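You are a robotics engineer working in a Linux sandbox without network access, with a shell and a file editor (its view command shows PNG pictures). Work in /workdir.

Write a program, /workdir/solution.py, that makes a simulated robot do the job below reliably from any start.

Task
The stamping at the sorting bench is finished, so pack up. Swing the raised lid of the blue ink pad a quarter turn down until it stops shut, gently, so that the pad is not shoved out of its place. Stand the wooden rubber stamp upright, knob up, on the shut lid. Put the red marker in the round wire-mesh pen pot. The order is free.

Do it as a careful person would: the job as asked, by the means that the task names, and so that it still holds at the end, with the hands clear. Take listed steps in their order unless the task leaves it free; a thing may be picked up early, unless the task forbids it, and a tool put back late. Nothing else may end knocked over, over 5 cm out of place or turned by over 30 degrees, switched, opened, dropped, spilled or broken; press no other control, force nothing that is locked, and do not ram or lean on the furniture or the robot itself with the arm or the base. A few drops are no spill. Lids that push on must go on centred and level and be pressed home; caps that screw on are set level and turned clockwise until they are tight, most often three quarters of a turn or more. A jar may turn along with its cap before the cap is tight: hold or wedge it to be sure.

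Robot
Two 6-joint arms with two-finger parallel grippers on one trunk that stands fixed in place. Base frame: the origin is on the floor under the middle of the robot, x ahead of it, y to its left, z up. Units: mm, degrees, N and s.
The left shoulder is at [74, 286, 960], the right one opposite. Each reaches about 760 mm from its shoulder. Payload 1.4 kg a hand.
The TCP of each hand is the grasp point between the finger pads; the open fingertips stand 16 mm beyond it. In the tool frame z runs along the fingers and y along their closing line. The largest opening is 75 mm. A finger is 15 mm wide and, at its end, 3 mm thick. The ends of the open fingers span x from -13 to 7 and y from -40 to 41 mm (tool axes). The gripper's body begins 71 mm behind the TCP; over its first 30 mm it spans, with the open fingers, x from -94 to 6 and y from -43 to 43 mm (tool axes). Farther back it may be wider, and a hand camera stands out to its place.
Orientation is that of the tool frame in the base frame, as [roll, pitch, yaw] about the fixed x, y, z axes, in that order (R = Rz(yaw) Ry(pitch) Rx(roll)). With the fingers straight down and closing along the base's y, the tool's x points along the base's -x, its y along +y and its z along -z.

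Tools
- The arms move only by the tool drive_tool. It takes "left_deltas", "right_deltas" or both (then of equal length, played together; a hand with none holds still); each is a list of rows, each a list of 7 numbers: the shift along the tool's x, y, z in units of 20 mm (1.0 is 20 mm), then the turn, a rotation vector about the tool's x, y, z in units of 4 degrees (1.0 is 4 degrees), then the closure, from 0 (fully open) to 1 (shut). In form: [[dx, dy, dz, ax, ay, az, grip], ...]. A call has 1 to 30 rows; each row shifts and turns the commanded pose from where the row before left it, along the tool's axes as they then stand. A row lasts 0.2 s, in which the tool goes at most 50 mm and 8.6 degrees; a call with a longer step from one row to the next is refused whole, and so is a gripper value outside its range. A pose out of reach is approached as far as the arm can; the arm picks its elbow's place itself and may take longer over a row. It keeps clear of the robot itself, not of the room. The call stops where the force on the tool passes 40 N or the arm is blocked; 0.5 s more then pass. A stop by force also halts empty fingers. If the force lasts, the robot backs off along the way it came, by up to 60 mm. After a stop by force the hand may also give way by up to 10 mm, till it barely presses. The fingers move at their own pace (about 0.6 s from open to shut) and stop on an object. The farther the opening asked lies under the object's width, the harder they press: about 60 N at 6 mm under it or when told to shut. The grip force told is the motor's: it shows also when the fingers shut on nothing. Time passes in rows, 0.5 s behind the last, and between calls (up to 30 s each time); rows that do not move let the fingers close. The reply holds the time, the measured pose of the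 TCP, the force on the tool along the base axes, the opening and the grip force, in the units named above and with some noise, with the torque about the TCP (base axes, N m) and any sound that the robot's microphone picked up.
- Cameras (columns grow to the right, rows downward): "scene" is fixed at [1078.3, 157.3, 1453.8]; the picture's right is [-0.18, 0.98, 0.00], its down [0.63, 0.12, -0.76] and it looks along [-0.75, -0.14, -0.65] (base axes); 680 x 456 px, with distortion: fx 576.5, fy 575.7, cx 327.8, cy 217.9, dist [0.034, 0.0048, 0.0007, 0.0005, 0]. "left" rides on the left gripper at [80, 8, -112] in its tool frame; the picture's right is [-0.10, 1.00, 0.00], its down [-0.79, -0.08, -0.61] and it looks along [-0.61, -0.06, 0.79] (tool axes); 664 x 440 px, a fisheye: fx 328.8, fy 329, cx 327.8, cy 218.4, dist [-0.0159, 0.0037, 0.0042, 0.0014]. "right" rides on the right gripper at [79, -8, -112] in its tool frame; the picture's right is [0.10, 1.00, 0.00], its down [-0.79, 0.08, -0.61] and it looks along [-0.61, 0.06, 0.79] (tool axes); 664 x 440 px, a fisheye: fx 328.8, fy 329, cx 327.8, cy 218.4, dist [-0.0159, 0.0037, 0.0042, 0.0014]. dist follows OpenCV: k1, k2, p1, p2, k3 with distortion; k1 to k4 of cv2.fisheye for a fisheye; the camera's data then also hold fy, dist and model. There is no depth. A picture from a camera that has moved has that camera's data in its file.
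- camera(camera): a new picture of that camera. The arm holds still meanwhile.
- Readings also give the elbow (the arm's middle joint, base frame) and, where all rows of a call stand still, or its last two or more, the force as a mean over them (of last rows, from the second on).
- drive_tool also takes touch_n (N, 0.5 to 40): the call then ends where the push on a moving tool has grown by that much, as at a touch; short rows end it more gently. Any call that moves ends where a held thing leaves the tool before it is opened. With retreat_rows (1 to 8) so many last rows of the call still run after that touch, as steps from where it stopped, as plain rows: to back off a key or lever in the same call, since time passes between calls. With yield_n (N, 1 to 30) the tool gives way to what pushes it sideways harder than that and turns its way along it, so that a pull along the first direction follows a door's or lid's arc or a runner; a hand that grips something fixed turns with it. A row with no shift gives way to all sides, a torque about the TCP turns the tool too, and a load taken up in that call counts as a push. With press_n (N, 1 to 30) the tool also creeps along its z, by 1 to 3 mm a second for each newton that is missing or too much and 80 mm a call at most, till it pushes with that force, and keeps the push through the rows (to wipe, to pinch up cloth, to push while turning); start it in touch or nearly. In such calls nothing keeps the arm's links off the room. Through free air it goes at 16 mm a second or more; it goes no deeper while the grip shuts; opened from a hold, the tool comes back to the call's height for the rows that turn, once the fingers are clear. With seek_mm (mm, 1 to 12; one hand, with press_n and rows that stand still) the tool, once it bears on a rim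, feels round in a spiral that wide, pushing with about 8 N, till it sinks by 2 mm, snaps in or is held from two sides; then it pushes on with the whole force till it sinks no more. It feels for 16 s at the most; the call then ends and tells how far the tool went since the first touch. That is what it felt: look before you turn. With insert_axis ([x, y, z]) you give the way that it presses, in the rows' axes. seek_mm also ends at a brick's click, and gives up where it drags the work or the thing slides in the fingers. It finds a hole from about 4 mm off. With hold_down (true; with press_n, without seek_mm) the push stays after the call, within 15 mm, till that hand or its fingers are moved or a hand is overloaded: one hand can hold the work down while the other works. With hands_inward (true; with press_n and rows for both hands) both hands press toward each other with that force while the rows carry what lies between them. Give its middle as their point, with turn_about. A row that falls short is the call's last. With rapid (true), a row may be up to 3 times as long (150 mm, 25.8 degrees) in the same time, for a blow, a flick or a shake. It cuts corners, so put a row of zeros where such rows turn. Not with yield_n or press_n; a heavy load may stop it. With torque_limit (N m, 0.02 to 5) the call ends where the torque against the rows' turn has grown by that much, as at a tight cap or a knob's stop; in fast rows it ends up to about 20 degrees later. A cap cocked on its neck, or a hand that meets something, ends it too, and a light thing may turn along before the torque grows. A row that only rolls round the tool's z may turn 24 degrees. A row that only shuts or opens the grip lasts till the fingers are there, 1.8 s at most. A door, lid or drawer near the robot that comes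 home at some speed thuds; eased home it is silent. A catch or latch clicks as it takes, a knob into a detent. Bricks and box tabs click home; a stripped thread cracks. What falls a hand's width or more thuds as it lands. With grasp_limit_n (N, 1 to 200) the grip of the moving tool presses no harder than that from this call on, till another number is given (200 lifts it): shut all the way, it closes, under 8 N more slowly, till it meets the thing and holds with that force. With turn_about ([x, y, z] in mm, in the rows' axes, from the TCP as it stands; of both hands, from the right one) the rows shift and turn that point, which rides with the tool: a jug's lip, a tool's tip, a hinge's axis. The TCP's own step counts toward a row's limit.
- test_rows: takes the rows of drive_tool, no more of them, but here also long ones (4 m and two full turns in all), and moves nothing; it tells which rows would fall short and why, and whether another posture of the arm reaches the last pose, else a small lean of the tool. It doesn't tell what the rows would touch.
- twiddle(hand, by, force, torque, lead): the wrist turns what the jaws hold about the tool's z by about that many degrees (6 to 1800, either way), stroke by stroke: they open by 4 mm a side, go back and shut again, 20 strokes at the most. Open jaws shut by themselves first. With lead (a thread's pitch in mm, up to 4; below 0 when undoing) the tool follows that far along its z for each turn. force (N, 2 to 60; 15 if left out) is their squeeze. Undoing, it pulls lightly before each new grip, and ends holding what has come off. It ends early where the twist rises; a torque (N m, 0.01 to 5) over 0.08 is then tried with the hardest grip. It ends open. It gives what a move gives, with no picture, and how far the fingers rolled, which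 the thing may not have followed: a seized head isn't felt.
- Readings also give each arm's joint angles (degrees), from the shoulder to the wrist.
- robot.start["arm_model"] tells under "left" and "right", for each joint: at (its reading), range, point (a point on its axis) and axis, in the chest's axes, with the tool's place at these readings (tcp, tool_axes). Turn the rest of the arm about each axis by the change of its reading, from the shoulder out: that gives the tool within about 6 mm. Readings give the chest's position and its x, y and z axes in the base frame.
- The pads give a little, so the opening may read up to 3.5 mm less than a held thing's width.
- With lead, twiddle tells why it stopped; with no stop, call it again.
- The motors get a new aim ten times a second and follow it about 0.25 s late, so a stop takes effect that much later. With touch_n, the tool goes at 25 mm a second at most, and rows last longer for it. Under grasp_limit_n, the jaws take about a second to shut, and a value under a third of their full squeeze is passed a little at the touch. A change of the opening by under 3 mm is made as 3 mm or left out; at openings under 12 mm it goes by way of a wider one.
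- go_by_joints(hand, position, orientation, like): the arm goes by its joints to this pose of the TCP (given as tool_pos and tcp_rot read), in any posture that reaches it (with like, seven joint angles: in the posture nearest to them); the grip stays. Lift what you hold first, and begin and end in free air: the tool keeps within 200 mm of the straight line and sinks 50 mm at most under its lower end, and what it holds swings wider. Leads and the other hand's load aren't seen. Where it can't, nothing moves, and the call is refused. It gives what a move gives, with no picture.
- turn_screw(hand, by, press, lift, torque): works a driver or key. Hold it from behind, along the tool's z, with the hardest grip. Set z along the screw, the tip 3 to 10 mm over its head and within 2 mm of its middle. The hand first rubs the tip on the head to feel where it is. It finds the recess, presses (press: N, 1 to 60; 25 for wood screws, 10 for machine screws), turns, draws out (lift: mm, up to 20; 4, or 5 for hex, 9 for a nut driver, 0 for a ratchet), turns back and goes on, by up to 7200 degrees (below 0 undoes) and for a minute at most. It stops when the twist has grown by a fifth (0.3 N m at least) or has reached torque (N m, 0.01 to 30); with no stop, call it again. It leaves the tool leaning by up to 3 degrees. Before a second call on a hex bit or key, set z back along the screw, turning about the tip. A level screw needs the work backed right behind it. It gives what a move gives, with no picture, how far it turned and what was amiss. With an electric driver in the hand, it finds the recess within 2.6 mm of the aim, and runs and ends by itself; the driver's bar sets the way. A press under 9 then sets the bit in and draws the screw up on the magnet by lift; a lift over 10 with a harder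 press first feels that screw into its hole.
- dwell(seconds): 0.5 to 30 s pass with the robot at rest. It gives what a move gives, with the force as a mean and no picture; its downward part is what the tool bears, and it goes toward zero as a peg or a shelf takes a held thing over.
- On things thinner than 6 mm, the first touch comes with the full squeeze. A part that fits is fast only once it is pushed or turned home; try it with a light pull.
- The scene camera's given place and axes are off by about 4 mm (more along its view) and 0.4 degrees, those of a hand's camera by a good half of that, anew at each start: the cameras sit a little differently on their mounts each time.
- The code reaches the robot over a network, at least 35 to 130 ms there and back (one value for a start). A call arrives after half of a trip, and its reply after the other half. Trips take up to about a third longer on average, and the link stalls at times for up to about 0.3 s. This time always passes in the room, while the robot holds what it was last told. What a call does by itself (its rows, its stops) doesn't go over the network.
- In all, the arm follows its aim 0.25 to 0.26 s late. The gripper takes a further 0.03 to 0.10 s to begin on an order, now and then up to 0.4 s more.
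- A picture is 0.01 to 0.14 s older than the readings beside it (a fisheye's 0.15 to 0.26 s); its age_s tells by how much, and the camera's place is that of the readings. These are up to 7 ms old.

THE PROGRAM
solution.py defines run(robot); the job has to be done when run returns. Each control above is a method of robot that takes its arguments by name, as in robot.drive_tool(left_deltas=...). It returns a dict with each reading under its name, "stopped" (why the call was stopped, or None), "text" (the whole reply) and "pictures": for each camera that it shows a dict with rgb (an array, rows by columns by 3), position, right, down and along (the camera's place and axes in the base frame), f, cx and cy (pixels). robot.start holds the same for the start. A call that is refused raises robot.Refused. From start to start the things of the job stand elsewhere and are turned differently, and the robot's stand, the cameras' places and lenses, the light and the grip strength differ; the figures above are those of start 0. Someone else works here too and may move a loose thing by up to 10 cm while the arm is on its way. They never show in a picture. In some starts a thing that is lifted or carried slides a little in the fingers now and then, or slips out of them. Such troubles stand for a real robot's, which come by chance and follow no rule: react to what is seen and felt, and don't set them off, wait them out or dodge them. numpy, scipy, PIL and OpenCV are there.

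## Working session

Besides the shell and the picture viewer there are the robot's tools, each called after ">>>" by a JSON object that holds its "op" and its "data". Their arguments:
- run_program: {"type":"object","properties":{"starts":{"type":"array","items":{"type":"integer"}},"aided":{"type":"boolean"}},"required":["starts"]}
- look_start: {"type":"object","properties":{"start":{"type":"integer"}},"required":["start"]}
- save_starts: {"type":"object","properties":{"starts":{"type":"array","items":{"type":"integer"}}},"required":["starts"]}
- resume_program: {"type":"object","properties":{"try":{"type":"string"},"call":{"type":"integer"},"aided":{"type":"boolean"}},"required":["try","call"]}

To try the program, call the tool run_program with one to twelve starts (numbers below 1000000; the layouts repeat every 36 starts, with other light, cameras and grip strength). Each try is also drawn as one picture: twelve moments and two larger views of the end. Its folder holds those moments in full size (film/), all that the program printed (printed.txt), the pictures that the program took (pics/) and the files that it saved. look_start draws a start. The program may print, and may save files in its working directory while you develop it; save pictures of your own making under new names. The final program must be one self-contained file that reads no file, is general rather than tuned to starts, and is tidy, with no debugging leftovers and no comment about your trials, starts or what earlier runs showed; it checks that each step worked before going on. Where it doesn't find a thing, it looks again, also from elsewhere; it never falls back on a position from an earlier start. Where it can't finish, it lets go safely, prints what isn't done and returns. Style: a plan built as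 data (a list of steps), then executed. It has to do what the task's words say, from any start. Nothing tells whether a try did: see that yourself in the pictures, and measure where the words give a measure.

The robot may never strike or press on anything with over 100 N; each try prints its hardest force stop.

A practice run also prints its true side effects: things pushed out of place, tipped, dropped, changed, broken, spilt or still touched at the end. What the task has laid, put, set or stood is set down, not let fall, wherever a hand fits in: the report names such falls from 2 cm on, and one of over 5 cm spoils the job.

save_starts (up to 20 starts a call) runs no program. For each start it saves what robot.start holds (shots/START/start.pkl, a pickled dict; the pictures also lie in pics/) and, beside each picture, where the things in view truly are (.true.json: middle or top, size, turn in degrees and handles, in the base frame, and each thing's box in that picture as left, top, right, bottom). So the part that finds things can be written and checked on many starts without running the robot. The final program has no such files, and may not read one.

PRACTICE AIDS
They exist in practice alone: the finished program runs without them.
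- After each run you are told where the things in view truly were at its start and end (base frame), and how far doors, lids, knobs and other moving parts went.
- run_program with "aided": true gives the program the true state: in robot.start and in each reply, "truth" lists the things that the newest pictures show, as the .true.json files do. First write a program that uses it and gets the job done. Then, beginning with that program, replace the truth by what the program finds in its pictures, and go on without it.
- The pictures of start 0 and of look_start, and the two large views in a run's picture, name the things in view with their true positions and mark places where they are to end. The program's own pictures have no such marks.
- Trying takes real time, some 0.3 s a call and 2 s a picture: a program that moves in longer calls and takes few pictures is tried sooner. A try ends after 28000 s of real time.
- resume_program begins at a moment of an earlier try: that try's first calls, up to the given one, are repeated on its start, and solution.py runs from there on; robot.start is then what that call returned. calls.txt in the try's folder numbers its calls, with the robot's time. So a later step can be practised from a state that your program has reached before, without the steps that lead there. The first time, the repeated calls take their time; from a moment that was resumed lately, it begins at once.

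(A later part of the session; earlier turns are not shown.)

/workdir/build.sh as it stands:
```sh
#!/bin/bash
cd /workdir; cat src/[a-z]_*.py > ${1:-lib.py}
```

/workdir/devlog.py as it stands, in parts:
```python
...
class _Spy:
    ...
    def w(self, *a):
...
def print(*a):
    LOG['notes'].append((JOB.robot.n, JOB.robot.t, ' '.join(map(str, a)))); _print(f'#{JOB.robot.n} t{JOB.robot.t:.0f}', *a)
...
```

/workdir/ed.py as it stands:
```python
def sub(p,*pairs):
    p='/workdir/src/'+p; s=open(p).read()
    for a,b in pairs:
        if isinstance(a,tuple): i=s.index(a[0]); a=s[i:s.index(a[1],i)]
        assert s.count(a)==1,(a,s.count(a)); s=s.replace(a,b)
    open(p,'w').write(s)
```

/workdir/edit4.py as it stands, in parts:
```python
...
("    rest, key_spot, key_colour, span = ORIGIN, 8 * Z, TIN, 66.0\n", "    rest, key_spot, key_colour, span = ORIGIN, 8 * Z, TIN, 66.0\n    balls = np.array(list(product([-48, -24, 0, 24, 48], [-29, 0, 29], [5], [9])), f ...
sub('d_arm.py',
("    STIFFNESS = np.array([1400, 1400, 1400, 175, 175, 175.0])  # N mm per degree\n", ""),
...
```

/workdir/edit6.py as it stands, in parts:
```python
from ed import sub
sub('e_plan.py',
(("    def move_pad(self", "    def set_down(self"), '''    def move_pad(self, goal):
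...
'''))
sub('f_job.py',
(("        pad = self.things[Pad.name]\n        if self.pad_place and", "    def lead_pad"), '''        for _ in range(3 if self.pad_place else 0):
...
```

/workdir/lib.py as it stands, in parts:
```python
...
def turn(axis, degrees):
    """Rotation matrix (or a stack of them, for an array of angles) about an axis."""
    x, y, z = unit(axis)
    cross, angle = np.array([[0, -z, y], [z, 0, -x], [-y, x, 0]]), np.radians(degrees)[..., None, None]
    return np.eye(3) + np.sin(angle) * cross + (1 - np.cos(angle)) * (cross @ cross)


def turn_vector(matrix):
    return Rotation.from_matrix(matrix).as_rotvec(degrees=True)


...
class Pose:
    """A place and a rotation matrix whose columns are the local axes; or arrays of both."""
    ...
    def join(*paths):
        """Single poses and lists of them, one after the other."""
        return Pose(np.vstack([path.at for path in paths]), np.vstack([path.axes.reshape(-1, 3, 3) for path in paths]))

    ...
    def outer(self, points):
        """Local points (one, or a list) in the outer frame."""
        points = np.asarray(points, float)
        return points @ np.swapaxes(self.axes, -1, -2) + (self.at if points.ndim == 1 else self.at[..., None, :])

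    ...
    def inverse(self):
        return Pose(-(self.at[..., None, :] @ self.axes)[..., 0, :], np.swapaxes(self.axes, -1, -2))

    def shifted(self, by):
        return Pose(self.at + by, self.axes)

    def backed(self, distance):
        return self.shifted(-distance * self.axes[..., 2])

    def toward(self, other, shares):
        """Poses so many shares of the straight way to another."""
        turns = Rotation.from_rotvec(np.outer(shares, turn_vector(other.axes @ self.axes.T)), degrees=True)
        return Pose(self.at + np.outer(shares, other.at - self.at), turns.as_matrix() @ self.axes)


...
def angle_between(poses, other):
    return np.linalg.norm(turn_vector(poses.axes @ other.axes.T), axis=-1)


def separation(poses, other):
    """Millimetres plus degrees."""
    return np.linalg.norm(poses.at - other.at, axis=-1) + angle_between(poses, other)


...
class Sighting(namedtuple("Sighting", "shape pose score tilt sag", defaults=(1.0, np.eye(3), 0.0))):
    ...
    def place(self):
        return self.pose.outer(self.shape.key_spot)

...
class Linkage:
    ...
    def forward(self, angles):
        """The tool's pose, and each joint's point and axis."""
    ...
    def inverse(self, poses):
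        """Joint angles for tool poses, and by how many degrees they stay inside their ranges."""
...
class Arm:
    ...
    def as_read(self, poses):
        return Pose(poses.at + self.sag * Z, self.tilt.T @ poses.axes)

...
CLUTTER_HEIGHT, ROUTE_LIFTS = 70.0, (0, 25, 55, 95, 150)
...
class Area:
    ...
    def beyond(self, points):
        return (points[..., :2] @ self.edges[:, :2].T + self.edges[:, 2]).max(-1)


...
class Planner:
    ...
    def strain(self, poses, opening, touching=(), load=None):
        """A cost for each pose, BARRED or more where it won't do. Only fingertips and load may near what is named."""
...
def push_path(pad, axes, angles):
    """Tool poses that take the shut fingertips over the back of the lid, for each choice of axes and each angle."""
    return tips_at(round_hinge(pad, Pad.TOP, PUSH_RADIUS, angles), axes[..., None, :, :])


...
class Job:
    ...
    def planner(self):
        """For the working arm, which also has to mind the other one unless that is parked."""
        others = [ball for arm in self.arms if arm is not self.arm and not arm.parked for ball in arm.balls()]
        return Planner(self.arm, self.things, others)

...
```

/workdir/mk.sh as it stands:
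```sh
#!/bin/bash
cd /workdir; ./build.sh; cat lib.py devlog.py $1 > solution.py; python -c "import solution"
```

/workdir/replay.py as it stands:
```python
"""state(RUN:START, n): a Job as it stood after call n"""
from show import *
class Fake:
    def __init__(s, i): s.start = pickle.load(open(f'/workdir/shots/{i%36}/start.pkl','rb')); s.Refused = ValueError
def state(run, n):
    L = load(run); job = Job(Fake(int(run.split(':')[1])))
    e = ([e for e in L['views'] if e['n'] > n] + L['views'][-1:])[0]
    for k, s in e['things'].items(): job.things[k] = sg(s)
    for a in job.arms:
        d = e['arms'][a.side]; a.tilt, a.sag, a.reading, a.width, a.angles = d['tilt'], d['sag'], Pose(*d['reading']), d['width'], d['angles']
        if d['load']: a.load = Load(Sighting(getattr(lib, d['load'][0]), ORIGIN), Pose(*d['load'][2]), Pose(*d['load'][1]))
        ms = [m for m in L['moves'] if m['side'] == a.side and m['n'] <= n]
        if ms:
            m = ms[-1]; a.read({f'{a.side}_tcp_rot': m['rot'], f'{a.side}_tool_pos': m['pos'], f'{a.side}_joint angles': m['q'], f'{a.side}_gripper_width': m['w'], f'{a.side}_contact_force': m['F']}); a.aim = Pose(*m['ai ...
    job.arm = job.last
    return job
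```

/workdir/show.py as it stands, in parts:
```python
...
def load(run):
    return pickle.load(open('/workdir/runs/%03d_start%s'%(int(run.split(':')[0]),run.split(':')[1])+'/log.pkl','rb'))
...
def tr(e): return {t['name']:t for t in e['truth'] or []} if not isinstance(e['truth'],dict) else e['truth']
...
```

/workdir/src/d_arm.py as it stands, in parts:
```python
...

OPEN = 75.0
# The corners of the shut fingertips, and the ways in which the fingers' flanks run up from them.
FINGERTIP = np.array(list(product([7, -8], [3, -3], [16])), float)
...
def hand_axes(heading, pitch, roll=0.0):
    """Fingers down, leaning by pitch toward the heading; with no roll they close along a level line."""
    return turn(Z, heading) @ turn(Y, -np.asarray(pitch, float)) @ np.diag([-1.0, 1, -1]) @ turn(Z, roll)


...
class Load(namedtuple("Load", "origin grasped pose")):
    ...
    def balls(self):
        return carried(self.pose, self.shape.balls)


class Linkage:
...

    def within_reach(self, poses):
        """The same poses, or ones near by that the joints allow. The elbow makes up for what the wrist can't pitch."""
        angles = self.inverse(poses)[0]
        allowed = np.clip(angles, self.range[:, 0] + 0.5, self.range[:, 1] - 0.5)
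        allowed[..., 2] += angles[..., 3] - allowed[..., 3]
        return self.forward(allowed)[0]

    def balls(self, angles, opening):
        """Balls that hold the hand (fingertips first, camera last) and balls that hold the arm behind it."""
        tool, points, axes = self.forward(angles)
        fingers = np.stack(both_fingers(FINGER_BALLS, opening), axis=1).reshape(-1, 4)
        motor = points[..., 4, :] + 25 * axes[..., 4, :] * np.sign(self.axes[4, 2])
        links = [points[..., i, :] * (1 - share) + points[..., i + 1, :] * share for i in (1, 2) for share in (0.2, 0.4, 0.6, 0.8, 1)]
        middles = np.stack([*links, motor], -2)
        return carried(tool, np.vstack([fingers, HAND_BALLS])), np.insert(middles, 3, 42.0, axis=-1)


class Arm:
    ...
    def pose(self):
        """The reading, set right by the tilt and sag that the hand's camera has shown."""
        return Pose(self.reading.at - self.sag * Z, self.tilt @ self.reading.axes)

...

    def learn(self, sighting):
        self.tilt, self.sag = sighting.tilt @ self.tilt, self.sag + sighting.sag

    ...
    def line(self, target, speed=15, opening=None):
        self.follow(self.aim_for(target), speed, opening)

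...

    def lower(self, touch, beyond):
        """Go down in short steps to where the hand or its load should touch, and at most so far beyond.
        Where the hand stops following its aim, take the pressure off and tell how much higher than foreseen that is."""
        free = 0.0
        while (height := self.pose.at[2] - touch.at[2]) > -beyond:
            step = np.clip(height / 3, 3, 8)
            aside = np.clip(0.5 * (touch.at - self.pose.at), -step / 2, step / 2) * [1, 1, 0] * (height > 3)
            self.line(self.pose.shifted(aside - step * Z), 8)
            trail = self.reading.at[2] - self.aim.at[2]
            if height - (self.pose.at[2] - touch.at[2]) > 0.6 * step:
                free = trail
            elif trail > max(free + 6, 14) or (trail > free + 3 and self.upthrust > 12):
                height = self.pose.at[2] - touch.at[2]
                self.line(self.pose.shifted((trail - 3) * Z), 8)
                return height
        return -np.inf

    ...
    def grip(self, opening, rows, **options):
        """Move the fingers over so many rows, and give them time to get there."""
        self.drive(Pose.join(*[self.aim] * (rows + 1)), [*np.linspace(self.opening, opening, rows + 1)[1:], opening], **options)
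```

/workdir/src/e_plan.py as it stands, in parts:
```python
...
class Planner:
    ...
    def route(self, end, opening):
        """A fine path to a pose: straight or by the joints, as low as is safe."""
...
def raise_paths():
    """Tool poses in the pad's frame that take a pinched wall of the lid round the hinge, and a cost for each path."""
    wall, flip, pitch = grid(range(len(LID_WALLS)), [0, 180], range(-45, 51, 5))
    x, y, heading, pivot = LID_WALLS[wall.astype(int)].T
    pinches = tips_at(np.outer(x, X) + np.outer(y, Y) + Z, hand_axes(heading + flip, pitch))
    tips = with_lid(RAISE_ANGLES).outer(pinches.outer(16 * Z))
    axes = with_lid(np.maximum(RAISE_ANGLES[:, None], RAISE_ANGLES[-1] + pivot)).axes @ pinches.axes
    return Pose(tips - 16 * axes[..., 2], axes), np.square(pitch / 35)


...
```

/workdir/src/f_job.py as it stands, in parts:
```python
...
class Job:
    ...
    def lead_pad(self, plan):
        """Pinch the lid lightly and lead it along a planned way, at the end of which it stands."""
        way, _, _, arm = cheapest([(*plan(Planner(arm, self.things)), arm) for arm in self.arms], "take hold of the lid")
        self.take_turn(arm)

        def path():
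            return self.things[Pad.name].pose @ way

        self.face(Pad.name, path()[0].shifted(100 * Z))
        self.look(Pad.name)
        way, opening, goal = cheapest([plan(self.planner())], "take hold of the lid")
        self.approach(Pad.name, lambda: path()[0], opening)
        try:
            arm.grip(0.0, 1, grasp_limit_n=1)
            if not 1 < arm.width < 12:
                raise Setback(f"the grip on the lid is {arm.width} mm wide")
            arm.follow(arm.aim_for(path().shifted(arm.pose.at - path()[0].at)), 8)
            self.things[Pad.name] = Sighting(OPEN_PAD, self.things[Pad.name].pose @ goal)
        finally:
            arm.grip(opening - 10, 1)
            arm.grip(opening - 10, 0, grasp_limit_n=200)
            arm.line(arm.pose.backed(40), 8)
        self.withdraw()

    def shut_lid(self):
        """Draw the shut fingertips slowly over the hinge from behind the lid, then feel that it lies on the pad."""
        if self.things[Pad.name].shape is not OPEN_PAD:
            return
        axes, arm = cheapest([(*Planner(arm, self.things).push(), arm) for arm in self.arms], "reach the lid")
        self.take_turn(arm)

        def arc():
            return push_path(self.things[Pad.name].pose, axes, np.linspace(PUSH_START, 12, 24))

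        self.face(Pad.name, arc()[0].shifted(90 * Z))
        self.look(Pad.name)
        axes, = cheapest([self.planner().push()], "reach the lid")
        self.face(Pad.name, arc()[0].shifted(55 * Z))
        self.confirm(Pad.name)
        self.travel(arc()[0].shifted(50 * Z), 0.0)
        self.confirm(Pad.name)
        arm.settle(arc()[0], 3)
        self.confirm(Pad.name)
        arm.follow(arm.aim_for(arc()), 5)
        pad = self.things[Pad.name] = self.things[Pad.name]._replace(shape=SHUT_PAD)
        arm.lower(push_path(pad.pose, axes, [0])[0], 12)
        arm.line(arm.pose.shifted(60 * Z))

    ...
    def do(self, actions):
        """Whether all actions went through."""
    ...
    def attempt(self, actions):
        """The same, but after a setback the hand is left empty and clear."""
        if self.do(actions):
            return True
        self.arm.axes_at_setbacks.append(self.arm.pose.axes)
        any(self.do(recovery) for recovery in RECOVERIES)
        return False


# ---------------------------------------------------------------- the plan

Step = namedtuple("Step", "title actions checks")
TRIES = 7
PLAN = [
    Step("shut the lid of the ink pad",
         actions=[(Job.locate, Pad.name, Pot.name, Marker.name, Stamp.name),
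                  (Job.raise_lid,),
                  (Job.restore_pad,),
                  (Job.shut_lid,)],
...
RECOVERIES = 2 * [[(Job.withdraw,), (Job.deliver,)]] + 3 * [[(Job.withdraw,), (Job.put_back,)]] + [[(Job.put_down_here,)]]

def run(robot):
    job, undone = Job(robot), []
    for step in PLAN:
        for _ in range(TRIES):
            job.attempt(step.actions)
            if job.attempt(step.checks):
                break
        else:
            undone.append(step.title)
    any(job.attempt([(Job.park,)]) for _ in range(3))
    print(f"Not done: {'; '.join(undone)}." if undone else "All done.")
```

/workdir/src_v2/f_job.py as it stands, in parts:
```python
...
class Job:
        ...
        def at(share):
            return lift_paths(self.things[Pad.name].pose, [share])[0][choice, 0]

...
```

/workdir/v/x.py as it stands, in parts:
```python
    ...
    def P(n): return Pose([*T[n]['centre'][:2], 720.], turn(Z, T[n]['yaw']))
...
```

```bash
cd /workdir; export OMP_NUM_THREADS=1 OPENBLAS_NUM_THREADS=1; python - <<'E'
from show import *
L=load('55:14')
for m in L['moves']:
    if m['n']>=30: print(m['n'],m['rows'],m['where'][-2:],m['pos'],m['q'],(m['pos']-m['aim'][0]).round(),m['F'],m['w'],str(m['extra'])[:200])
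E
ls runs/055_start14/film; python - <<'E'
import cv2,glob,numpy as np
f=sorted(glob.glob('/workdir/runs/055_start14/film/*'))
cv2.imwrite('/workdir/v/s.png',np.hstack([cv2.imread(x) for x in (f[-3],f[-1])]))
E
```

```text
30 2 ['approach', 'lower'] [483.3, -338.9, 741.8] [-13.9, 55.8, 0.0, 80.2, 53.8, 53.8, -101.2] [ 1. -2.  4.] [-4.8, 0.7, 3.0] 27.9 {}
31 2 ['raise_lid', 'grip'] [483.6, -337.6, 742.0] [-13.7, 56.0, 0.0, 79.8, 54.2, 53.8, -101.1] [ 1. -1.  4.] [-3.4, -0.2, 2.6] 2.3 {}
32 12 ['do', 'raise_lid'] [487.4, -319.5, 777.8] [5.8, 49.1, 0.0, 83.5, 50.3, 96.7, -82.8] [-2. -1.  0.] [-0.7, -1.7, 0.6] 2.5 {}
33 9 ['do', 'raise_lid'] [489.9, -292.2, 784.4] [19.1, 62.8, 0.0, 70.8, 61.7, 127.4, -66.9] [-1. -1.  2.] [-4.5, -2.6, 0.4] 2.5 {}
34 6 ['do', 'raise_lid'] [491.9, -273.3, 777.4] [24.7, 83.3, 0.0, 47.3, 83.9, 145.4, -49.2] [ 1. -2.  4.] [2.8, 2.2, -1.0] 2.3 {}
35 2 ['raise_lid', 'grip'] [491.4, -272.5, 777.5] [24.8, 83.3, 0.0, 47.3, 84.1, 145.4, -49.2] [ 1. -1.  4.] [-1.3, -1.1, 1.6] 18.5 {}
36 1 ['raise_lid', 'grip'] [491.4, -272.4, 777.4] [24.8, 83.3, 0.0, 47.3, 84.1, 145.4, -49.2] [ 1. -1.  4.] [-0.4, -1.2, 1.5] 18.5 {}
37 7 ['do', 'raise_lid'] [496.0, -258.5, 784.5] [26.8, 86.6, 0.0, 42.5, 89.1, 150.0, -46.5] [ 28. -12.  49.] [0.9, 0.6, -0.2] 18.5 {'stops so far': '1, the hardest at 40 N', 'stopped in row 7 (right hand)': 'the force on the tool passed its limit at 40 N (the readings are from after the stop); the commanded pose is now the measur
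38 8 ['do', 'withdraw'] [481.1, -265.0, 821.3] [26.8, 76.0, 0.0, 55.6, 87.2, 148.7, -46.0] [-4. -1. -8.] [4.8, 4.2, -4.0] 18.5 {'stops so far': '1, the hardest at 40 N'}
39 4 ['retire', 'withdraw'] [474.7, -268.4, 839.4] [26.7, 71.3, 0.0, 60.9, 86.6, 148.6, -46.0] [-5. -2. -9.] [5.4, 3.2, -2.7] 18.5 {'stops so far': '1, the hardest at 40 N'}
40 4 ['retire', 'withdraw'] [469.5, -272.0, 857.5] [26.6, 67.2, 0.0, 64.8, 86.6, 148.6, -46.1] [-4. -2. -8.] [7.1, 6.1, -4.6] 18.5 {'stops so far': '1, the hardest at 40 N'}
00_0s.png
01_7s.png
02_22s.png
03_28s.png
04_35s.png
05_45s.png
06_51s.png
07_62s.png
08_69s.png
09_72s.png
10_76s.png
11_83s.png
```

View /workdir/v/s.png

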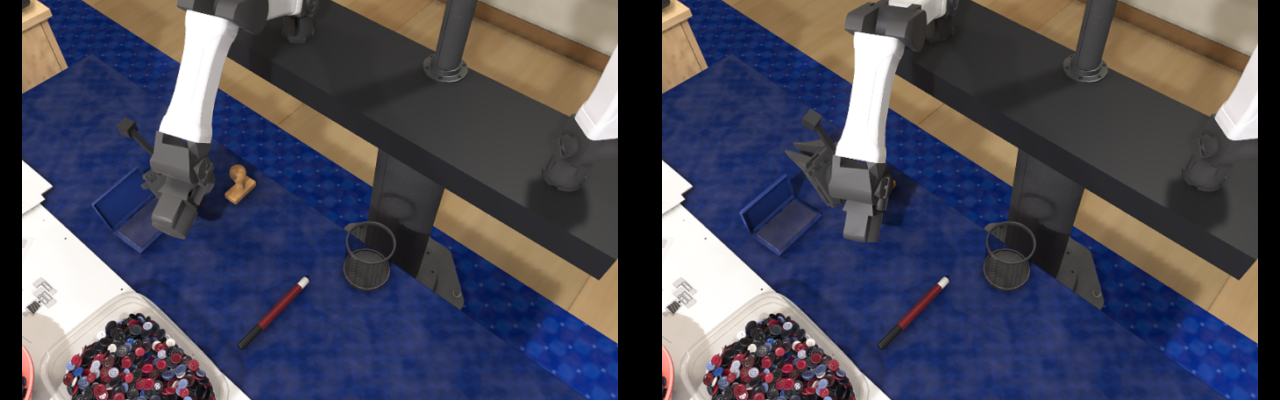

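```bash
cd /workdir; export OMP_NUM_THREADS=1 OPENBLAS_NUM_THREADS=1; cat > t_tmp.py <<'E'
from replay import *
job=state('55:14',40); arm=job.arm
arm.tilt=turn([0,1,0],0)@arm.tilt; print(turn_vector(arm.tilt),arm.sag,{k:(s.place.round().tolist()) for k,s in job.things.items()})
L=load('55:14'); e=L['views'][-1]; print(e['n'])
def dbg(self,end,opening):
        start, linkage, shares = self.arm.pose, self.arm.linkage, np.linspace(0, 1, 25)
        print('from',linkage.inverse(start)[0].round(),'to',linkage.inverse(end)[0].round(),end.at.round(),self.strain(Pose.join(start,end),opening))
        for rise, fall, by_joints in product(ROUTE_LIFTS[::2], [0], (False, True)):
            a, b = start.shifted(rise * Z), end.shifted(fall * Z)
            ends = linkage.inverse(Pose.join(a, b))[0]
            across = linkage.forward(ends[0] + np.outer(shares, ends[1] - ends[0]))[0] if by_joints else a.toward(b, shares)
            path = Pose.join(start.toward(a, shares[:-1:4]), across, b.toward(end, shares[4::4]))
            costs = self.strain(path, opening, (), self.arm.load); q,sl=linkage.inverse(self.arm.as_read(path))
            print(rise,fall,by_joints,costs[6:16].round().astype(int).tolist(),'slack',sl[6:16].round().astype(int).tolist(),separation(path,start)[6:16].round().astype(int).tolist(),'jump',abs(np.diff(q,axis=0)).max().round())
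dbg(job.planner(),arm.home,18)
E
python t_tmp.py
```

```text
[-2.55166763 -2.0963595   0.        ] 0.026425926237635677 {'ink pad': [544.0, -252.0, 728.0], 'rubber stamp': [377.0, -172.0, 740.0], 'pen pot': [356.0, 122.0, 722.0], 'red marker': [523.0, 55.0, 727.0]}
21
from [ 27.  69.  63.  89. 151. -42.] to [-50.  -4.  99.  70.  90.   0.] [ 233. -507. 1020.] [1.00477230e+03 6.22719383e-02]
0 0 False [1005, 1006, 1007, 1007, 1007, 1007, 1006, 5, 4, 3] slack [1, 0, -1, -1, -1, 0, 1, 2, 3, 4] [0, 22, 44, 65, 87, 109, 131, 153, 174, 196] jump 5.0
0 0 True [1005, 1005, 1005, 1005, 1004, 4, 4, 4, 3, 3] slack [1, 1, 1, 1, 1, 2, 2, 2, 3, 3] [0, 31, 61, 91, 120, 147, 174, 200, 226, 250] jump 3.0
55 0 False [2010, 2011, 2012, 2012, 2011, 2011, 2010, 2009, 2008, 2007] slack [-6, -7, -8, -8, -8, -7, -6, -5, -4, -2] [55, 67, 82, 99, 117, 136, 155, 175, 194, 214] jump 5.0
55 0 True [2010, 2010, 2009, 2009, 2008, 2008, 2007, 2007, 2006, 1006] slack [-6, -6, -5, -5, -4, -4, -3, -2, -2, -1] [55, 73, 96, 121, 146, 172, 197, 221, 244, 267] jump 3.0
150 0 False [2030, 2031, 2032, 2031, 2030, 2028, 2026, 2024, 2022, 2019] slack [-22, -23, -23, -23, -22, -21, -20, -18, -16, -15] [150, 158, 166, 176, 187, 199, 212, 226, 241, 256] jump 5.0
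150 0 True [2030, 2028, 2027, 2025, 2023, 2021, 2019, 2018, 2016, 2014] slack [-22, -21, -20, -19, -18, -16, -15, -13, -12, -11] [150, 161, 175, 191, 209, 228, 247, 266, 285, 303] jump 5.0
```

```bash
cd /workdir; export OMP_NUM_THREADS=1 OPENBLAS_NUM_THREADS=1; python - <<'E'
from ed import sub
sub('d_arm.py',
(('''    def within_reach(self, poses):''','''    def balls(self, angles, opening):'''),
'''    def within_reach(self, poses, margin=0.5):
        """The same poses, or ones near by that the joints allow. The tool rather leans than leaves its place."""
        for _ in range(4):
            allowed = self.forward(np.clip(self.inverse(poses)[0], self.range[:, 0] + margin, self.range[:, 1] - margin))[0]
            poses = Pose(poses.at, allowed.axes)
        return allowed

'''),
('''    def learn(self, sighting):''','''    def eased(self, pose):
        """A pose near by that keeps the joints a little off their ends."""
        read = self.linkage.within_reach(self.as_read(pose), 5)
        return Pose(read.at - self.sag * Z, self.tilt @ read.axes)

    def learn(self, sighting):'''))
sub('e_plan.py',
("            a, b = start.shifted(rise * Z), end.shifted(fall * Z)","            a, b = self.arm.eased(start.shifted(rise * Z)), end.shifted(fall * Z)"),
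("    return Pose(tips - 16 * axes[..., 2], axes), np.square(pitch / 35)","    return Pose(tips - 16 * axes[..., 2], axes), np.square(pitch / 35) + 10 * (heading > 0)"))
sub('f_job.py',
('''        """Pinch the lid lightly and lead it along a planned way, at the end of which it stands."""''',
'''        """Pinch the lid and lead it along a planned way, at the end of which it stands.
        The pinch is light, except on a side wall, where the lid would sag about the fingers' closing line."""'''),
("            arm.grip(0.0, 1, grasp_limit_n=1)","            arm.grip(0.0, 1, grasp_limit_n=FULL_GRIP if abs(way[0].axes[0, 1]) > 0.7 else 1)"),
("grasp_limit_n=200)","grasp_limit_n=FULL_GRIP)"),
("TRIES = 7\n","ROUNDS, TRIES = 2, 4\n"),
(("def run(robot):","    any(job.attempt([(Job.park,)])"),
'''def run(robot):
    """A step that fails is taken up again after the others, which may have cleared its way."""
    job, undone = Job(robot), PLAN
    for _ in range(ROUNDS):
        undone = [step for step in undone if not any(job.try_step(step) for _ in range(TRIES))]
'''),
("""{'; '.join(undone)}""","""{'; '.join(step.title for step in undone)}"""),
('''        any(self.do(recovery) for recovery in RECOVERIES)
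        return False
''','''        any(self.do(recovery) for recovery in RECOVERIES)
        return False

    def try_step(self, step):
        """Only the checks tell whether a step is done."""
        self.attempt(step.actions)
        return self.attempt(step.checks)
'''))
sub('d_arm.py',("OPEN = 75.0\n","OPEN, FULL_GRIP = 75.0, 200\n"))
E
./build.sh; cat > t_tmp.py <<'E'
from replay import *
for run,n in (('55:14',40),('55:14',37),('54:9',53)):
    job=state(run,n); arm=job.arm
    try: p=job.planner().route(arm.home,18); print(run,'ok',len(p.at),arm.linkage.inverse(arm.as_read(p))[0][:9].round().astype(int).tolist())
    except Setback as s: print(run,s)
job=state('55:14',36); arm=job.arm
aims=arm.aim.toward(arm.aim.backed(40),np.linspace(0,1,6)); w=arm.linkage.within_reach(aims); print((w.at-aims.at).round(1),[angle_between(w[i],aims[i]).round(1) for i in range(6)])
k=arm.linkage; P=Pose([500,-300,740],hand_axes(0,0)).shifted(np.outer(range(0,200,20),Z)); w=k.within_reach(P); print(k.inverse(P)[1].round(),np.linalg.norm(w.at-P.at,axis=1).round(1),[angle_between(w[i],P[i]).round(1) for i in range(10)])
E
python t_tmp.py
```

```text
55:14 ok 37 [[27, 67, 65, 87, 149, -46], [27, 66, 66, 86, 149, -46], [27, 65, 66, 85, 149, -46], [27, 64, 67, 84, 149, -46], [27, 63, 68, 84, 149, -46], [27, 61, 69, 83, 149, -46], [27, 60, 70, 82, 149, -46], [23, 58, 70, 82, 146, -44], [20, 55, 71, 82, 144, -42]]
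55:14 ok 37 [[27, 87, 42, 90, 150, -46], [27, 85, 44, 88, 150, -46], [27, 83, 47, 86, 150, -46], [27, 81, 49, 84, 150, -46], [27, 80, 51, 83, 150, -46], [27, 78, 53, 81, 150, -46], [27, 76, 55, 80, 150, -46], [24, 74, 56, 80, 147, -44], [20, 71, 57, 81, 145, -42]]
54:9 ok 37 [[-3, 65, 74, 81, 4, -40], [-3, 64, 74, 80, 6, -38], [-3, 64, 73, 80, 7, -37], [-3, 64, 72, 81, 9, -36], [-2, 64, 70, 81, 11, -36], [-2, 64, 69, 82, 13, -35], [-2, 64, 68, 83, 15, -35], [-4, 57, 77, 74, 18, -27], [-6, 51, 84, 69, 21, -22]]
[[-0.1 -0.1  0.1]
 [-0.1 -0.1  0.1]
 [-0.1 -0.1  0. ]
 [-0.1 -0.1  0. ]
 [-0.1 -0.1  0. ]
 [-0.1 -0.1  0. ]] [0.1, 0.7, 3.5, 6.5, 9.8, 13.7]
[31. 30. 28. 26. 23. 20. 15. 11.  6.  0.] [0. 0. 0. 0. 0. 0. 0. 0. 0. 0.] [0.1, 0.1, 0.1, 0.1, 0.1, 0.1, 0.1, 0.1, 0.1, 0.1]
```

```bash
cd /workdir; ./mk.sh
```

```text
(no output)
```

>>> {"op": "run_program", "data": {"starts": [63,64,65,66,67,68,69,70,71,72], "aided": true}}

```text
start 63: the program ran to its end; ended at 251 s after 146 calls; force stops 0; side effects: none; picture: runs/056_start63/film.png
truly, at the start (base frame, mm): ink pad lid middle [511.0, -76.0, 764.0], turned to 85.0 degrees (shut 0.0, open 180.0); rubber stamp middle [348.0, -175.0, 759.0], turned -170.0 degrees; ink pad middle [540.0, -102.0, 726.0], turned 48.0 degrees; red marker middle [515.0, 5.0, 727.0], turned -90.0 degrees; pen pot middle [464.0, 115.0, 769.0], turned -61.0 degrees; marker cap middle [581.0, 5.0, 727.0], turned -90.0 degrees
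truly, at the end (base frame, mm): ink pad lid middle [542.0, -101.0, 733.0], turned to -0.0 degrees (shut 0.0, open 180.0); rubber stamp middle [541.0, -97.0, 775.0], turned -133.0 degrees; ink pad middle [542.0, -101.0, 726.0], turned 48.0 degrees; red marker middle [399.0, 99.0, 803.0], turned 11.0 degrees; pen pot middle [390.0, 83.0, 769.0], turned -62.0 degrees
truly, parts that move: ink pad lid turns from 0 (shut) to 180 (open) degrees: 85 at the start, -0 to 85 on the way, -0 at the end
#146 t251 All done.

start 64: the program ran to its end; ended at 254 s after 158 calls; force stops 0; side effects: none; picture: runs/056_start64/film.png
truly, at the start (base frame, mm): ink pad lid middle [645.0, -215.0, 764.0], turned to 86.2 degrees (shut 0.0, open 180.0); rubber stamp middle [531.0, -203.0, 759.0], turned 162.0 degrees; ink pad middle [642.0, -254.0, 726.0], turned -5.0 degrees; red marker middle [565.0, 5.0, 727.0], turned -90.0 degrees; pen pot middle [578.0, 188.0, 769.0], turned 123.0 degrees
truly, at the end (base frame, mm): ink pad lid middle [641.0, -255.0, 733.0], turned to -0.0 degrees (shut 0.0, open 180.0); rubber stamp middle [644.0, -252.0, 775.0], turned 162.0 degrees; ink pad middle [641.0, -255.0, 726.0], turned -5.0 degrees; red marker middle [553.0, 186.0, 809.0], turned 71.0 degrees; pen pot middle [578.0, 188.0, 769.0], turned 123.0 degrees
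truly, parts that move: ink pad lid turns from 0 (shut) to 180 (open) degrees: 86.2 at the start, -0 to 86.2 on the way, -0 at the end; large catalogue cover turns from 0 (shut) to 178 (open) degrees: -0 at the start, -0 to -0 on the way, -0 at the end
#158 t254 All done.

start 65: the program ran to its end; ended at 253 s after 158 calls; force stops 0; side effects: none; picture: runs/056_start65/film.png
truly, at the start (base frame, mm): ink pad lid middle [448.0, -245.0, 764.0], turned to 85.0 degrees (shut 0.0, open 180.0); rubber stamp middle [352.0, -193.0, 759.0], turned -131.0 degrees; ink pad middle [483.0, -227.0, 726.0], turned 117.0 degrees; red marker middle [515.0, 55.0, 727.0], turned -90.0 degrees; pen pot middle [517.0, 140.0, 769.0], turned -131.0 degrees; marker cap middle [581.0, 55.0, 727.0], turned -90.0 degrees
truly, at the end (base frame, mm): ink pad lid middle [492.0, -225.0, 733.0], turned to -0.0 degrees (shut 0.0, open 180.0); rubber stamp middle [498.0, -225.0, 775.0], turned 122.0 degrees; ink pad middle [492.0, -225.0, 726.0], turned 118.0 degrees; red marker middle [514.0, 151.0, 814.0], turned -100.0 degrees; pen pot middle [517.0, 140.0, 769.0], turned -131.0 degrees
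truly, parts that move: ink pad lid turns from 0 (shut) to 180 (open) degrees: 85 at the start, -0 to 85 on the way, -0 at the end; large catalogue cover turns from 0 (shut) to 178 (open) degrees: -0 at the start, -0 to -0 on the way, -0 at the end
#158 t253 All done.

start 66: the program ran to its end; ended at 249 s after 151 calls; force stops 0; side effects: none; picture: runs/056_start66/film.png
truly, at the start (base frame, mm): ink pad lid middle [588.0, -59.0, 764.0], turned to 85.0 degrees (shut 0.0, open 180.0); rubber stamp middle [349.0, -77.0, 759.0], turned -37.0 degrees; ink pad middle [571.0, -94.0, 726.0], turned -26.0 degrees; red marker middle [515.0, 55.0, 727.0], turned -90.0 degrees; pen pot middle [421.0, 152.0, 769.0], turned -63.0 degrees; marker cap middle [581.0, 55.0, 727.0], turned -90.0 degrees
truly, at the end (base frame, mm): ink pad lid middle [575.0, -97.0, 733.0], turned to -0.0 degrees (shut 0.0, open 180.0); rubber stamp middle [577.0, -95.0, 775.0], turned -26.0 degrees; ink pad middle [575.0, -97.0, 726.0], turned -26.0 degrees; red marker middle [408.0, 140.0, 803.0], turned -30.0 degrees; pen pot middle [421.0, 152.0, 769.0], turned -63.0 degrees
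truly, parts that move: ink pad lid turns from 0 (shut) to 180 (open) degrees: 85 at the start, -0 to 85 on the way, -0 at the end
#151 t249 All done.

start 67: the program ran to its end; ended at 250 s after 149 calls; force stops 0; side effects: none; picture: runs/056_start67/film.png
truly, at the start (base frame, mm): ink pad lid middle [569.0, -226.0, 764.0], turned to 85.0 degrees (shut 0.0, open 180.0); rubber stamp middle [371.0, -265.0, 759.0], turned 0.0 degrees; ink pad middle [537.0, -204.0, 726.0], turned -125.0 degrees; red marker middle [515.0, 55.0, 727.0], turned -90.0 degrees; pen pot middle [486.0, 292.0, 769.0], turned -129.0 degrees; marker cap middle [581.0, 55.0, 727.0], turned -90.0 degrees
truly, at the end (base frame, mm): ink pad lid middle [540.0, -202.0, 733.0], turned to -0.0 degrees (shut 0.0, open 180.0); rubber stamp middle [543.0, -206.0, 775.0], turned 54.0 degrees; ink pad middle [540.0, -202.0, 726.0], turned -125.0 degrees; red marker middle [474.0, 279.0, 803.0], turned 40.0 degrees; pen pot middle [486.0, 292.0, 769.0], turned -129.0 degrees; marker cap middle [495.0, 308.0, 746.0], turned 40.0 degrees
truly, parts that move: ink pad lid turns from 0 (shut) to 180 (open) degrees: 85 at the start, -0 to 85 on the way, -0 at the end; large catalogue cover turns from 0 (shut) to 178 (open) degrees: -0 at the start, -0 to -0 on the way, -0 at the end
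#149 t250 All done.

start 68: the program ran to its end; ended at 260 s after 155 calls; force stops 0; side effects: none; picture: runs/056_start68/film.png
truly, at the start (base frame, mm): ink pad lid middle [563.0, -52.0, 764.0], turned to 85.0 degrees (shut 0.0, open 180.0); rubber stamp middle [329.0, -319.0, 759.0], turned 82.0 degrees; ink pad middle [570.0, -90.0, 726.0], turned 10.0 degrees; red marker middle [515.0, 55.0, 727.0], turned -90.0 degrees; pen pot middle [494.0, 213.0, 769.0], turned 12.0 degrees; marker cap middle [581.0, 55.0, 727.0], turned -90.0 degrees
truly, at the end (base frame, mm): ink pad lid middle [574.0, -89.0, 733.0], turned to -0.0 degrees (shut 0.0, open 180.0); rubber stamp middle [579.0, -87.0, 775.0], turned -170.0 degrees; ink pad middle [574.0, -89.0, 726.0], turned 10.0 degrees; red marker middle [472.0, 200.0, 811.0], turned 22.0 degrees; pen pot middle [494.0, 213.0, 769.0], turned 12.0 degrees
truly, parts that move: ink pad lid turns from 0 (shut) to 180 (open) degrees: 85 at the start, -0 to 85 on the way, -0 at the end; large catalogue cover turns from 0 (shut) to 178 (open) degrees: -0 at the start, -0 to -0 on the way, -0 at the end
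#155 t260 All done.

start 69: the program ran to its end; ended at 264 s after 156 calls; force stops 0; side effects: none; picture: runs/056_start69/film.png
truly, at the start (base frame, mm): ink pad lid middle [430.0, -164.0, 764.0], turned to 85.0 degrees (shut 0.0, open 180.0); rubber stamp middle [419.0, -333.0, 759.0], turned 10.0 degrees; ink pad middle [445.0, -128.0, 726.0], turned 157.0 degrees; red marker middle [515.0, 5.0, 727.0], turned -90.0 degrees; pen pot middle [502.0, 137.0, 769.0], turned 18.0 degrees; marker cap middle [581.0, 5.0, 727.0], turned -90.0 degrees
truly, at the end (base frame, mm): ink pad lid middle [524.0, -143.0, 733.0], turned to -0.0 degrees (shut 0.0, open 180.0); rubber stamp middle [528.0, -144.0, 775.0], turned 20.0 degrees; ink pad middle [524.0, -143.0, 726.0], turned 158.0 degrees; red marker middle [495.0, 154.0, 803.0], turned -72.0 degrees; pen pot middle [502.0, 137.0, 769.0], turned 18.0 degrees
truly, parts that move: ink pad lid turns from 0 (shut) to 180 (open) degrees: 85 at the start, -0 to 85 on the way, -0 at the end; large catalogue cover turns from 0 (shut) to 178 (open) degrees: -0 at the start, -0 to -0 on the way, -0 at the end
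#156 t264 All done.

start 70: the program ran to its end; ended at 290 s after 183 calls; force stops 0; side effects: none; picture: runs/056_start70/film.png
truly, at the start (base frame, mm): ink pad lid middle [416.0, -78.0, 764.0], turned to 85.0 degrees (shut 0.0, open 180.0); rubber stamp middle [453.0, -222.0, 759.0], turned 15.0 degrees; ink pad middle [423.0, -39.0, 726.0], turned 170.0 degrees; red marker middle [465.0, 105.0, 727.0], turned -90.0 degrees; pen pot middle [299.0, 128.0, 769.0], turned -152.0 degrees; marker cap middle [532.0, 105.0, 727.0], turned -90.0 degrees
truly, at the end (base frame, mm): ink pad lid middle [423.0, -39.0, 733.0], turned to -0.0 degrees (shut 0.0, open 180.0); rubber stamp middle [424.0, -39.0, 775.0], turned -12.0 degrees; ink pad middle [423.0, -39.0, 726.0], turned 170.0 degrees; red marker middle [304.0, 111.0, 803.0], turned -79.0 degrees; pen pot middle [299.0, 128.0, 769.0], turned -152.0 degrees
truly, parts that move: ink pad lid turns from 0 (shut) to 180 (open) degrees: 85 at the start, -0 to 85 on the way, -0 at the end; large catalogue cover turns from 0 (shut) to 178 (open) degrees: -0 at the start, -0 to -0 on the way, -0 at the end
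#57 t114 setback: the red marker has been moved
#58 t120 setback: the marker is not in the pot
#183 t290 All done.

start 71: the program ran to its end; ended at 246 s after 144 calls; force stops 0; side effects: none; picture: runs/056_start71/film.png
truly, at the start (base frame, mm): ink pad lid middle [520.0, 8.0, 764.0], turned to 85.0 degrees (shut 0.0, open 180.0); rubber stamp middle [443.0, -224.0, 759.0], turned 66.0 degrees; ink pad middle [513.0, -30.0, 726.0], turned -11.0 degrees; red marker middle [465.0, 105.0, 727.0], turned -90.0 degrees; pen pot middle [478.0, 209.0, 769.0], turned 136.0 degrees; marker cap middle [532.0, 105.0, 727.0], turned -90.0 degrees
truly, at the end (base frame, mm): ink pad lid middle [513.0, -30.0, 733.0], turned to -0.0 degrees (shut 0.0, open 180.0); rubber stamp middle [513.0, -28.0, 775.0], turned 4.0 degrees; ink pad middle [513.0, -30.0, 726.0], turned -11.0 degrees; red marker middle [468.0, 194.0, 803.0], turned -32.0 degrees; pen pot middle [478.0, 209.0, 769.0], turned 136.0 degrees
truly, parts that move: ink pad lid turns from 0 (shut) to 180 (open) degrees: 85 at the start, -0 to 85 on the way, -0 at the end; large catalogue cover turns from 0 (shut) to 178 (open) degrees: -0 at the start, -0 to -0 on the way, -0 at the end
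#144 t246 All done.

start 72: the program ran to its end; ended at 243 s after 145 calls; force stops 0; side effects: none; picture: runs/056_start72/film.png
truly, at the start (base frame, mm): ink pad lid middle [424.0, -157.0, 764.0], turned to 85.0 degrees (shut 0.0, open 180.0); rubber stamp middle [567.0, -231.0, 759.0], turned 124.0 degrees; ink pad middle [463.0, -162.0, 726.0], turned 83.0 degrees; red marker middle [565.0, 55.0, 727.0], turned -90.0 degrees; pen pot middle [427.0, 309.0, 769.0], turned -148.0 degrees
truly, at the end (base frame, mm): ink pad lid middle [468.0, -160.0, 733.0], turned to -0.0 degrees (shut 0.0, open 180.0); rubber stamp middle [474.0, -158.0, 775.0], turned 83.0 degrees; ink pad middle [468.0, -160.0, 726.0], turned 83.0 degrees; red marker middle [417.0, 324.0, 803.0], turned 47.0 degrees; pen pot middle [427.0, 309.0, 769.0], turned -148.0 degrees; marker cap middle [429.0, 291.0, 746.0], turned 47.0 degrees
truly, parts that move: ink pad lid turns from 0 (shut) to 180 (open) degrees: 85 at the start, -0 to 85 on the way, -0 at the end; large catalogue cover turns from 0 (shut) to 178 (open) degrees: -0 at the start, -0 to -0 on the way, -0 at the end
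#145 t243 All done.
```

```bash
cd /workdir; export OMP_NUM_THREADS=1 OPENBLAS_NUM_THREADS=1; cat > t_drift.py <<'E'
from show import *
for d in sorted(sum((glob.glob(f'runs/{a}_*') for a in sys.argv[1:]),[])):
    try: L=pickle.load(open(d+'/log.pkl','rb'))
    except Exception: continue
    prev=None; out=[]
    for e in L['views']:
        T=tr(e)
        if 'ink pad' in T:
            c=np.array(T['ink pad']['centre']); lid=T.get('ink pad lid',{}).get('now')
            if prev and np.linalg.norm(c-prev[0])>1.5: out.append(f"#{prev[2]}-{e['n']} {prev[4]} {((c-prev[0])@turn(Z,prev[1]))[:2].round().astype(int).tolist()} lid {prev[3]}->{lid}")
            prev=(c,T['ink pad']['yaw'],e['n'],lid,[w for w in e['where'] if w not in('do','attempt','try_step','view')][0])
    if out: print(d[5:],' | '.join(out))
E
python t_drift.py 056 054 050
```

```text
050_start50 #13-17 shut_lid [49, -53] lid 85.0->180.0 | #43-66 raise_lid [1, -2] lid 179.6->180.0 | #284-306 raise_lid [1, -2] lid 179.7->180.0
050_start58 #16-27 shut_lid [-2, 0] lid 85.0->-0.0
050_start59 #17-29 shut_lid [0, 2] lid 85.0->-0.0
050_start60 #17-28 shut_lid [2, 1] lid 85.0->-0.0
050_start61 #15-21 shut_lid [43, -64] lid 85.0->180.0 | #139-161 raise_lid [1, -1] lid 179.9->-0.0
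050_start62 #13-17 shut_lid [-57, -17] lid 85.0->93.1 | #36-43 shut_lid [-4, -3] lid 93.1->-0.0
054_start9 #14-19 shut_lid [-68, -33] lid 85.0->180.0 | #38-54 raise_lid [-5, -13] lid 180.0->80.5
056_start63 #17-29 shut_lid [2, -1] lid 85.0->-0.0
056_start65 #16-28 shut_lid [-2, -9] lid 85.0->-0.0
056_start66 #20-32 shut_lid [4, -1] lid 85.0->-0.0
056_start67 #15-24 shut_lid [-3, 1] lid 85.0->-0.0
056_start68 #21-35 shut_lid [4, 0] lid 85.0->-0.0
056_start69 #16-27 shut_lid [-79, -17] lid 85.0->-0.0
056_start72 #17-27 shut_lid [2, -5] lid 85.0->-0.0
```

```bash
cd /workdir; export OMP_NUM_THREADS=1 OPENBLAS_NUM_THREADS=1; python show.py 56:65 moves 12 28 | cut -c1-150;  python show.py 56:69 moves 12 28 | cut -c1-150; python show.py 56:69 finds 13 30 | grep again | grep PAD | cut -c1-150
```

```text
14 43.2 r 5 do/shut_lid/settle [413.7, -255.8, 793.6] lag [1.7, -0.4, 4.4] 0.7 F [0, -2, 2] w 0.0  
17 53.6 r 29 attempt/do/shut_lid [475.4, -214.4, 760.2] lag [-3.8, 0.1, 1.5] 0.6 F [-3, -1, 1] w 0.0  {'heard': 'thud'}
18 54.3 r 1 do/shut_lid/lower [476.6, -214.0, 758.2] lag [-4.2, 0.2, 2.4] 0.7 F [-4, 0, 1] w 0.0  
19 55.1 r 1 do/shut_lid/lower [479.1, -214.1, 755.0] lag [-3.2, 0.1, 2.2] 0.6 F [-2, -1, 1] w 0.0  
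20 55.9 r 1 do/shut_lid/lower [479.4, -213.5, 751.4] lag [-4.2, 0.6, 1.6] 0.6 F [-5, -2, 1] w 0.0  
21 56.6 r 1 do/shut_lid/lower [479.9, -213.7, 750.9] lag [-3.8, 0.4, 4.1] 0.6 F [-5, -1, 2] w 0.0  
22 57.4 r 1 do/shut_lid/lower [481.3, -213.5, 750.7] lag [-2.4, 0.7, 6.9] 0.6 F [-5, -1, 4] w 0.0  
23 58.1 r 1 do/shut_lid/lower [482.5, -213.0, 750.5] lag [-1.3, 1.2, 9.7] 0.5 F [-6, -2, 5] w 0.0  
24 58.9 r 1 do/shut_lid/lower [482.8, -213.3, 750.2] lag [-1.1, 1.0, 12.4] 0.5 F [-3, 0, 6] w 0.0  
25 59.6 r 1 do/shut_lid/lower [489.6, -212.1, 749.9] lag [5.7, 2.3, 15.0] 1.4 F [-6, -1, 8] w 0.0  
26 60.6 r 2 do/shut_lid/lower [489.7, -212.2, 750.9] lag [5.7, 2.2, 4.0] 1.4 F [0, -1, 1] w 0.0  
27 62.6 r 6 attempt/do/shut_lid [479.2, -214.3, 797.4] lag [-4.9, 0.2, -9.5] 1.3 F [1, 1, -2] w 0.0  
14 46.0 r 5 do/shut_lid/settle [417.6, -192.5, 795.5] lag [1.2, 2.0, 6.2] 0.9 F [0, 1, 2] w 0.0  
17 58.0 r 29 attempt/do/shut_lid [436.3, -116.8, 763.5] lag [-0.9, -1.0, 3.8] 0.4 F [-3, -2, 0] w 0.0  {'heard': 'thud'}
18 58.9 r 1 do/shut_lid/lower [436.8, -115.7, 760.6] lag [-1.9, -1.4, 4.1] 0.4 F [-4, -2, 2] w 0.0  
19 59.7 r 1 do/shut_lid/lower [438.2, -114.4, 757.3] lag [-1.7, -1.6, 3.8] 0.4 F [-4, -2, 1] w 0.0  
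20 60.5 r 1 do/shut_lid/lower [438.8, -113.2, 754.3] lag [-1.6, -1.2, 3.8] 0.3 F [-4, -2, 1] w 0.0  
21 61.3 r 1 do/shut_lid/lower [440.4, -112.7, 751.6] lag [-0.0, -0.7, 4.1] 0.4 F [-3, -1, 1] w 0.0  
22 62.1 r 1 do/shut_lid/lower [440.7, -112.5, 749.3] lag [0.2, -0.4, 4.8] 0.4 F [-3, -2, 1] w 0.0  
23 62.9 r 1 do/shut_lid/lower [440.9, -112.4, 746.3] lag [0.4, -0.2, 4.8] 0.5 F [-3, -1, 2] w 0.0  
24 63.7 r 1 do/shut_lid/lower [442.3, -111.8, 743.8] lag [1.8, 0.4, 5.3] 0.6 F [-2, -1, 2] w 0.0  
25 64.5 r 1 do/shut_lid/lower [442.7, -111.7, 741.4] lag [2.1, 0.6, 5.9] 0.6 F [-1, 0, 2] w 0.0  
26 66.3 r 6 attempt/do/shut_lid [437.1, -114.0, 788.3] lag [-3.5, -1.6, -7.2] 1.1 F [-4, -2, -2] w 0.0  
28 70.6 r 8 check_lid/overlook/travel [481.1, -138.7, 844.1] lag [-5.1, 0.8, -7.9] 1.3 F [1, 2, -2] w 75.0  
13 right shut_lid/confirm again OPEN_PAD share 0.91 -> ('OPEN_PAD', [440, -129, 728], 1.77, 'tilt', 0.2, 'sag', 0.2) off 1 {} 
16 right shut_lid/confirm again OPEN_PAD share 0.82 -> ('OPEN_PAD', [436, -126, 728], 1.16, 'tilt', 1.5, 'sag', -0.2) off 5 {} 
27 scene locate/glance again SHUT_PAD share 0.79 -> ('SHUT_PAD', [526, -139, 728], 1.53, 'tilt', 0.1, 'sag', -0.0) off 95 {} 
30 right check_lid/look again SHUT_PAD share 1.0 -> ('SHUT_PAD', [526, -141, 728], 1.69, 'tilt', 2.6, 'sag', -2.0) off 6 {} 
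```

```bash
cd /workdir; export OMP_NUM_THREADS=1 OPENBLAS_NUM_THREADS=1; python - <<'E'
from ed import sub
sub('d_arm.py',
(('''    def lower(self, touch, beyond):''','''                height = self.pose.at[2] - touch.at[2]
                self.line(self.pose.shifted((trail - 3) * Z), 8)'''),
'''    def lower(self, touch, beyond, push=6):
        """Go down in short steps to where the hand or its load should touch, and at most so far beyond.
        Where the hand stays so much behind its aim, take the pressure off and tell how much higher than foreseen that is."""
        free, sinking = 0.0, True
        while (height := self.pose.at[2] - touch.at[2]) > -beyond:
            step = np.clip(height / 3, 3, 8)
            aside = np.clip(0.5 * (touch.at - self.pose.at), -step / 2, step / 2) * [1, 1, 0] * (sinking and height > 3)
            self.line(self.pose.shifted(aside - step * Z), 8)
            trail, sinking = self.reading.at[2] - self.aim.at[2], height - (self.pose.at[2] - touch.at[2]) > 0.6 * step
            if sinking:
                free = trail
            elif trail > max(free, 8) + push or (trail > free + 3 and self.upthrust > 12):
'''))
sub('f_job.py',("        arm.lower(push_path(pad.pose, axes, [0])[0], 12)","        arm.lower(push_path(pad.pose, axes, [0])[0], 6, push=0)"))
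E
./build.sh; grep -il "ease\b\|fork\|thud" exp*.py t_*.py e?.py edit*.py 2>/dev/null; ls -la t_ease.py exp1.py exp2.py exp3.py; timeout 500 python t_ease.py | awk '{printf "%s:%s%s ",$1,$7,$8}'
```

```text
-rw-r--r-- 1 agent agent  838 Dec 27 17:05 exp1.py
-rw-r--r-- 1 agent agent 1830 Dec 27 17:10 exp2.py
-rw-r--r-- 1 agent agent 2090 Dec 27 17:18 exp3.py
-rw-r--r-- 1 agent agent 1065 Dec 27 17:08 t_ease.py
0:[8,28] 1:[24,40] 2:[40,40] 3:[12,40] 4:[40,40] 5:[28,0] 6:[40,40] 7:[40,40] 8:[None,40] 9:[16,40] 10:[None,0] 11:[-16,40] 12:[40,28] 13:[None,40] 14:[40,40] 15:[None,40] 16:[40,12] 17:[40,16] 18:[40,40] 19:[12,40] 20:[None,40] 21:[40,0] 22:[40,40] 23:[40,40] 24:[12,40] 25:[40,40] 26:[40,40] 27:[-28,40] 28:[None,40] 29:[24,28] 30:[40,40] 31:[None,40] 32:[-4,40] 33:[40,40] 34:[40,40] 35:[40,40] 
```

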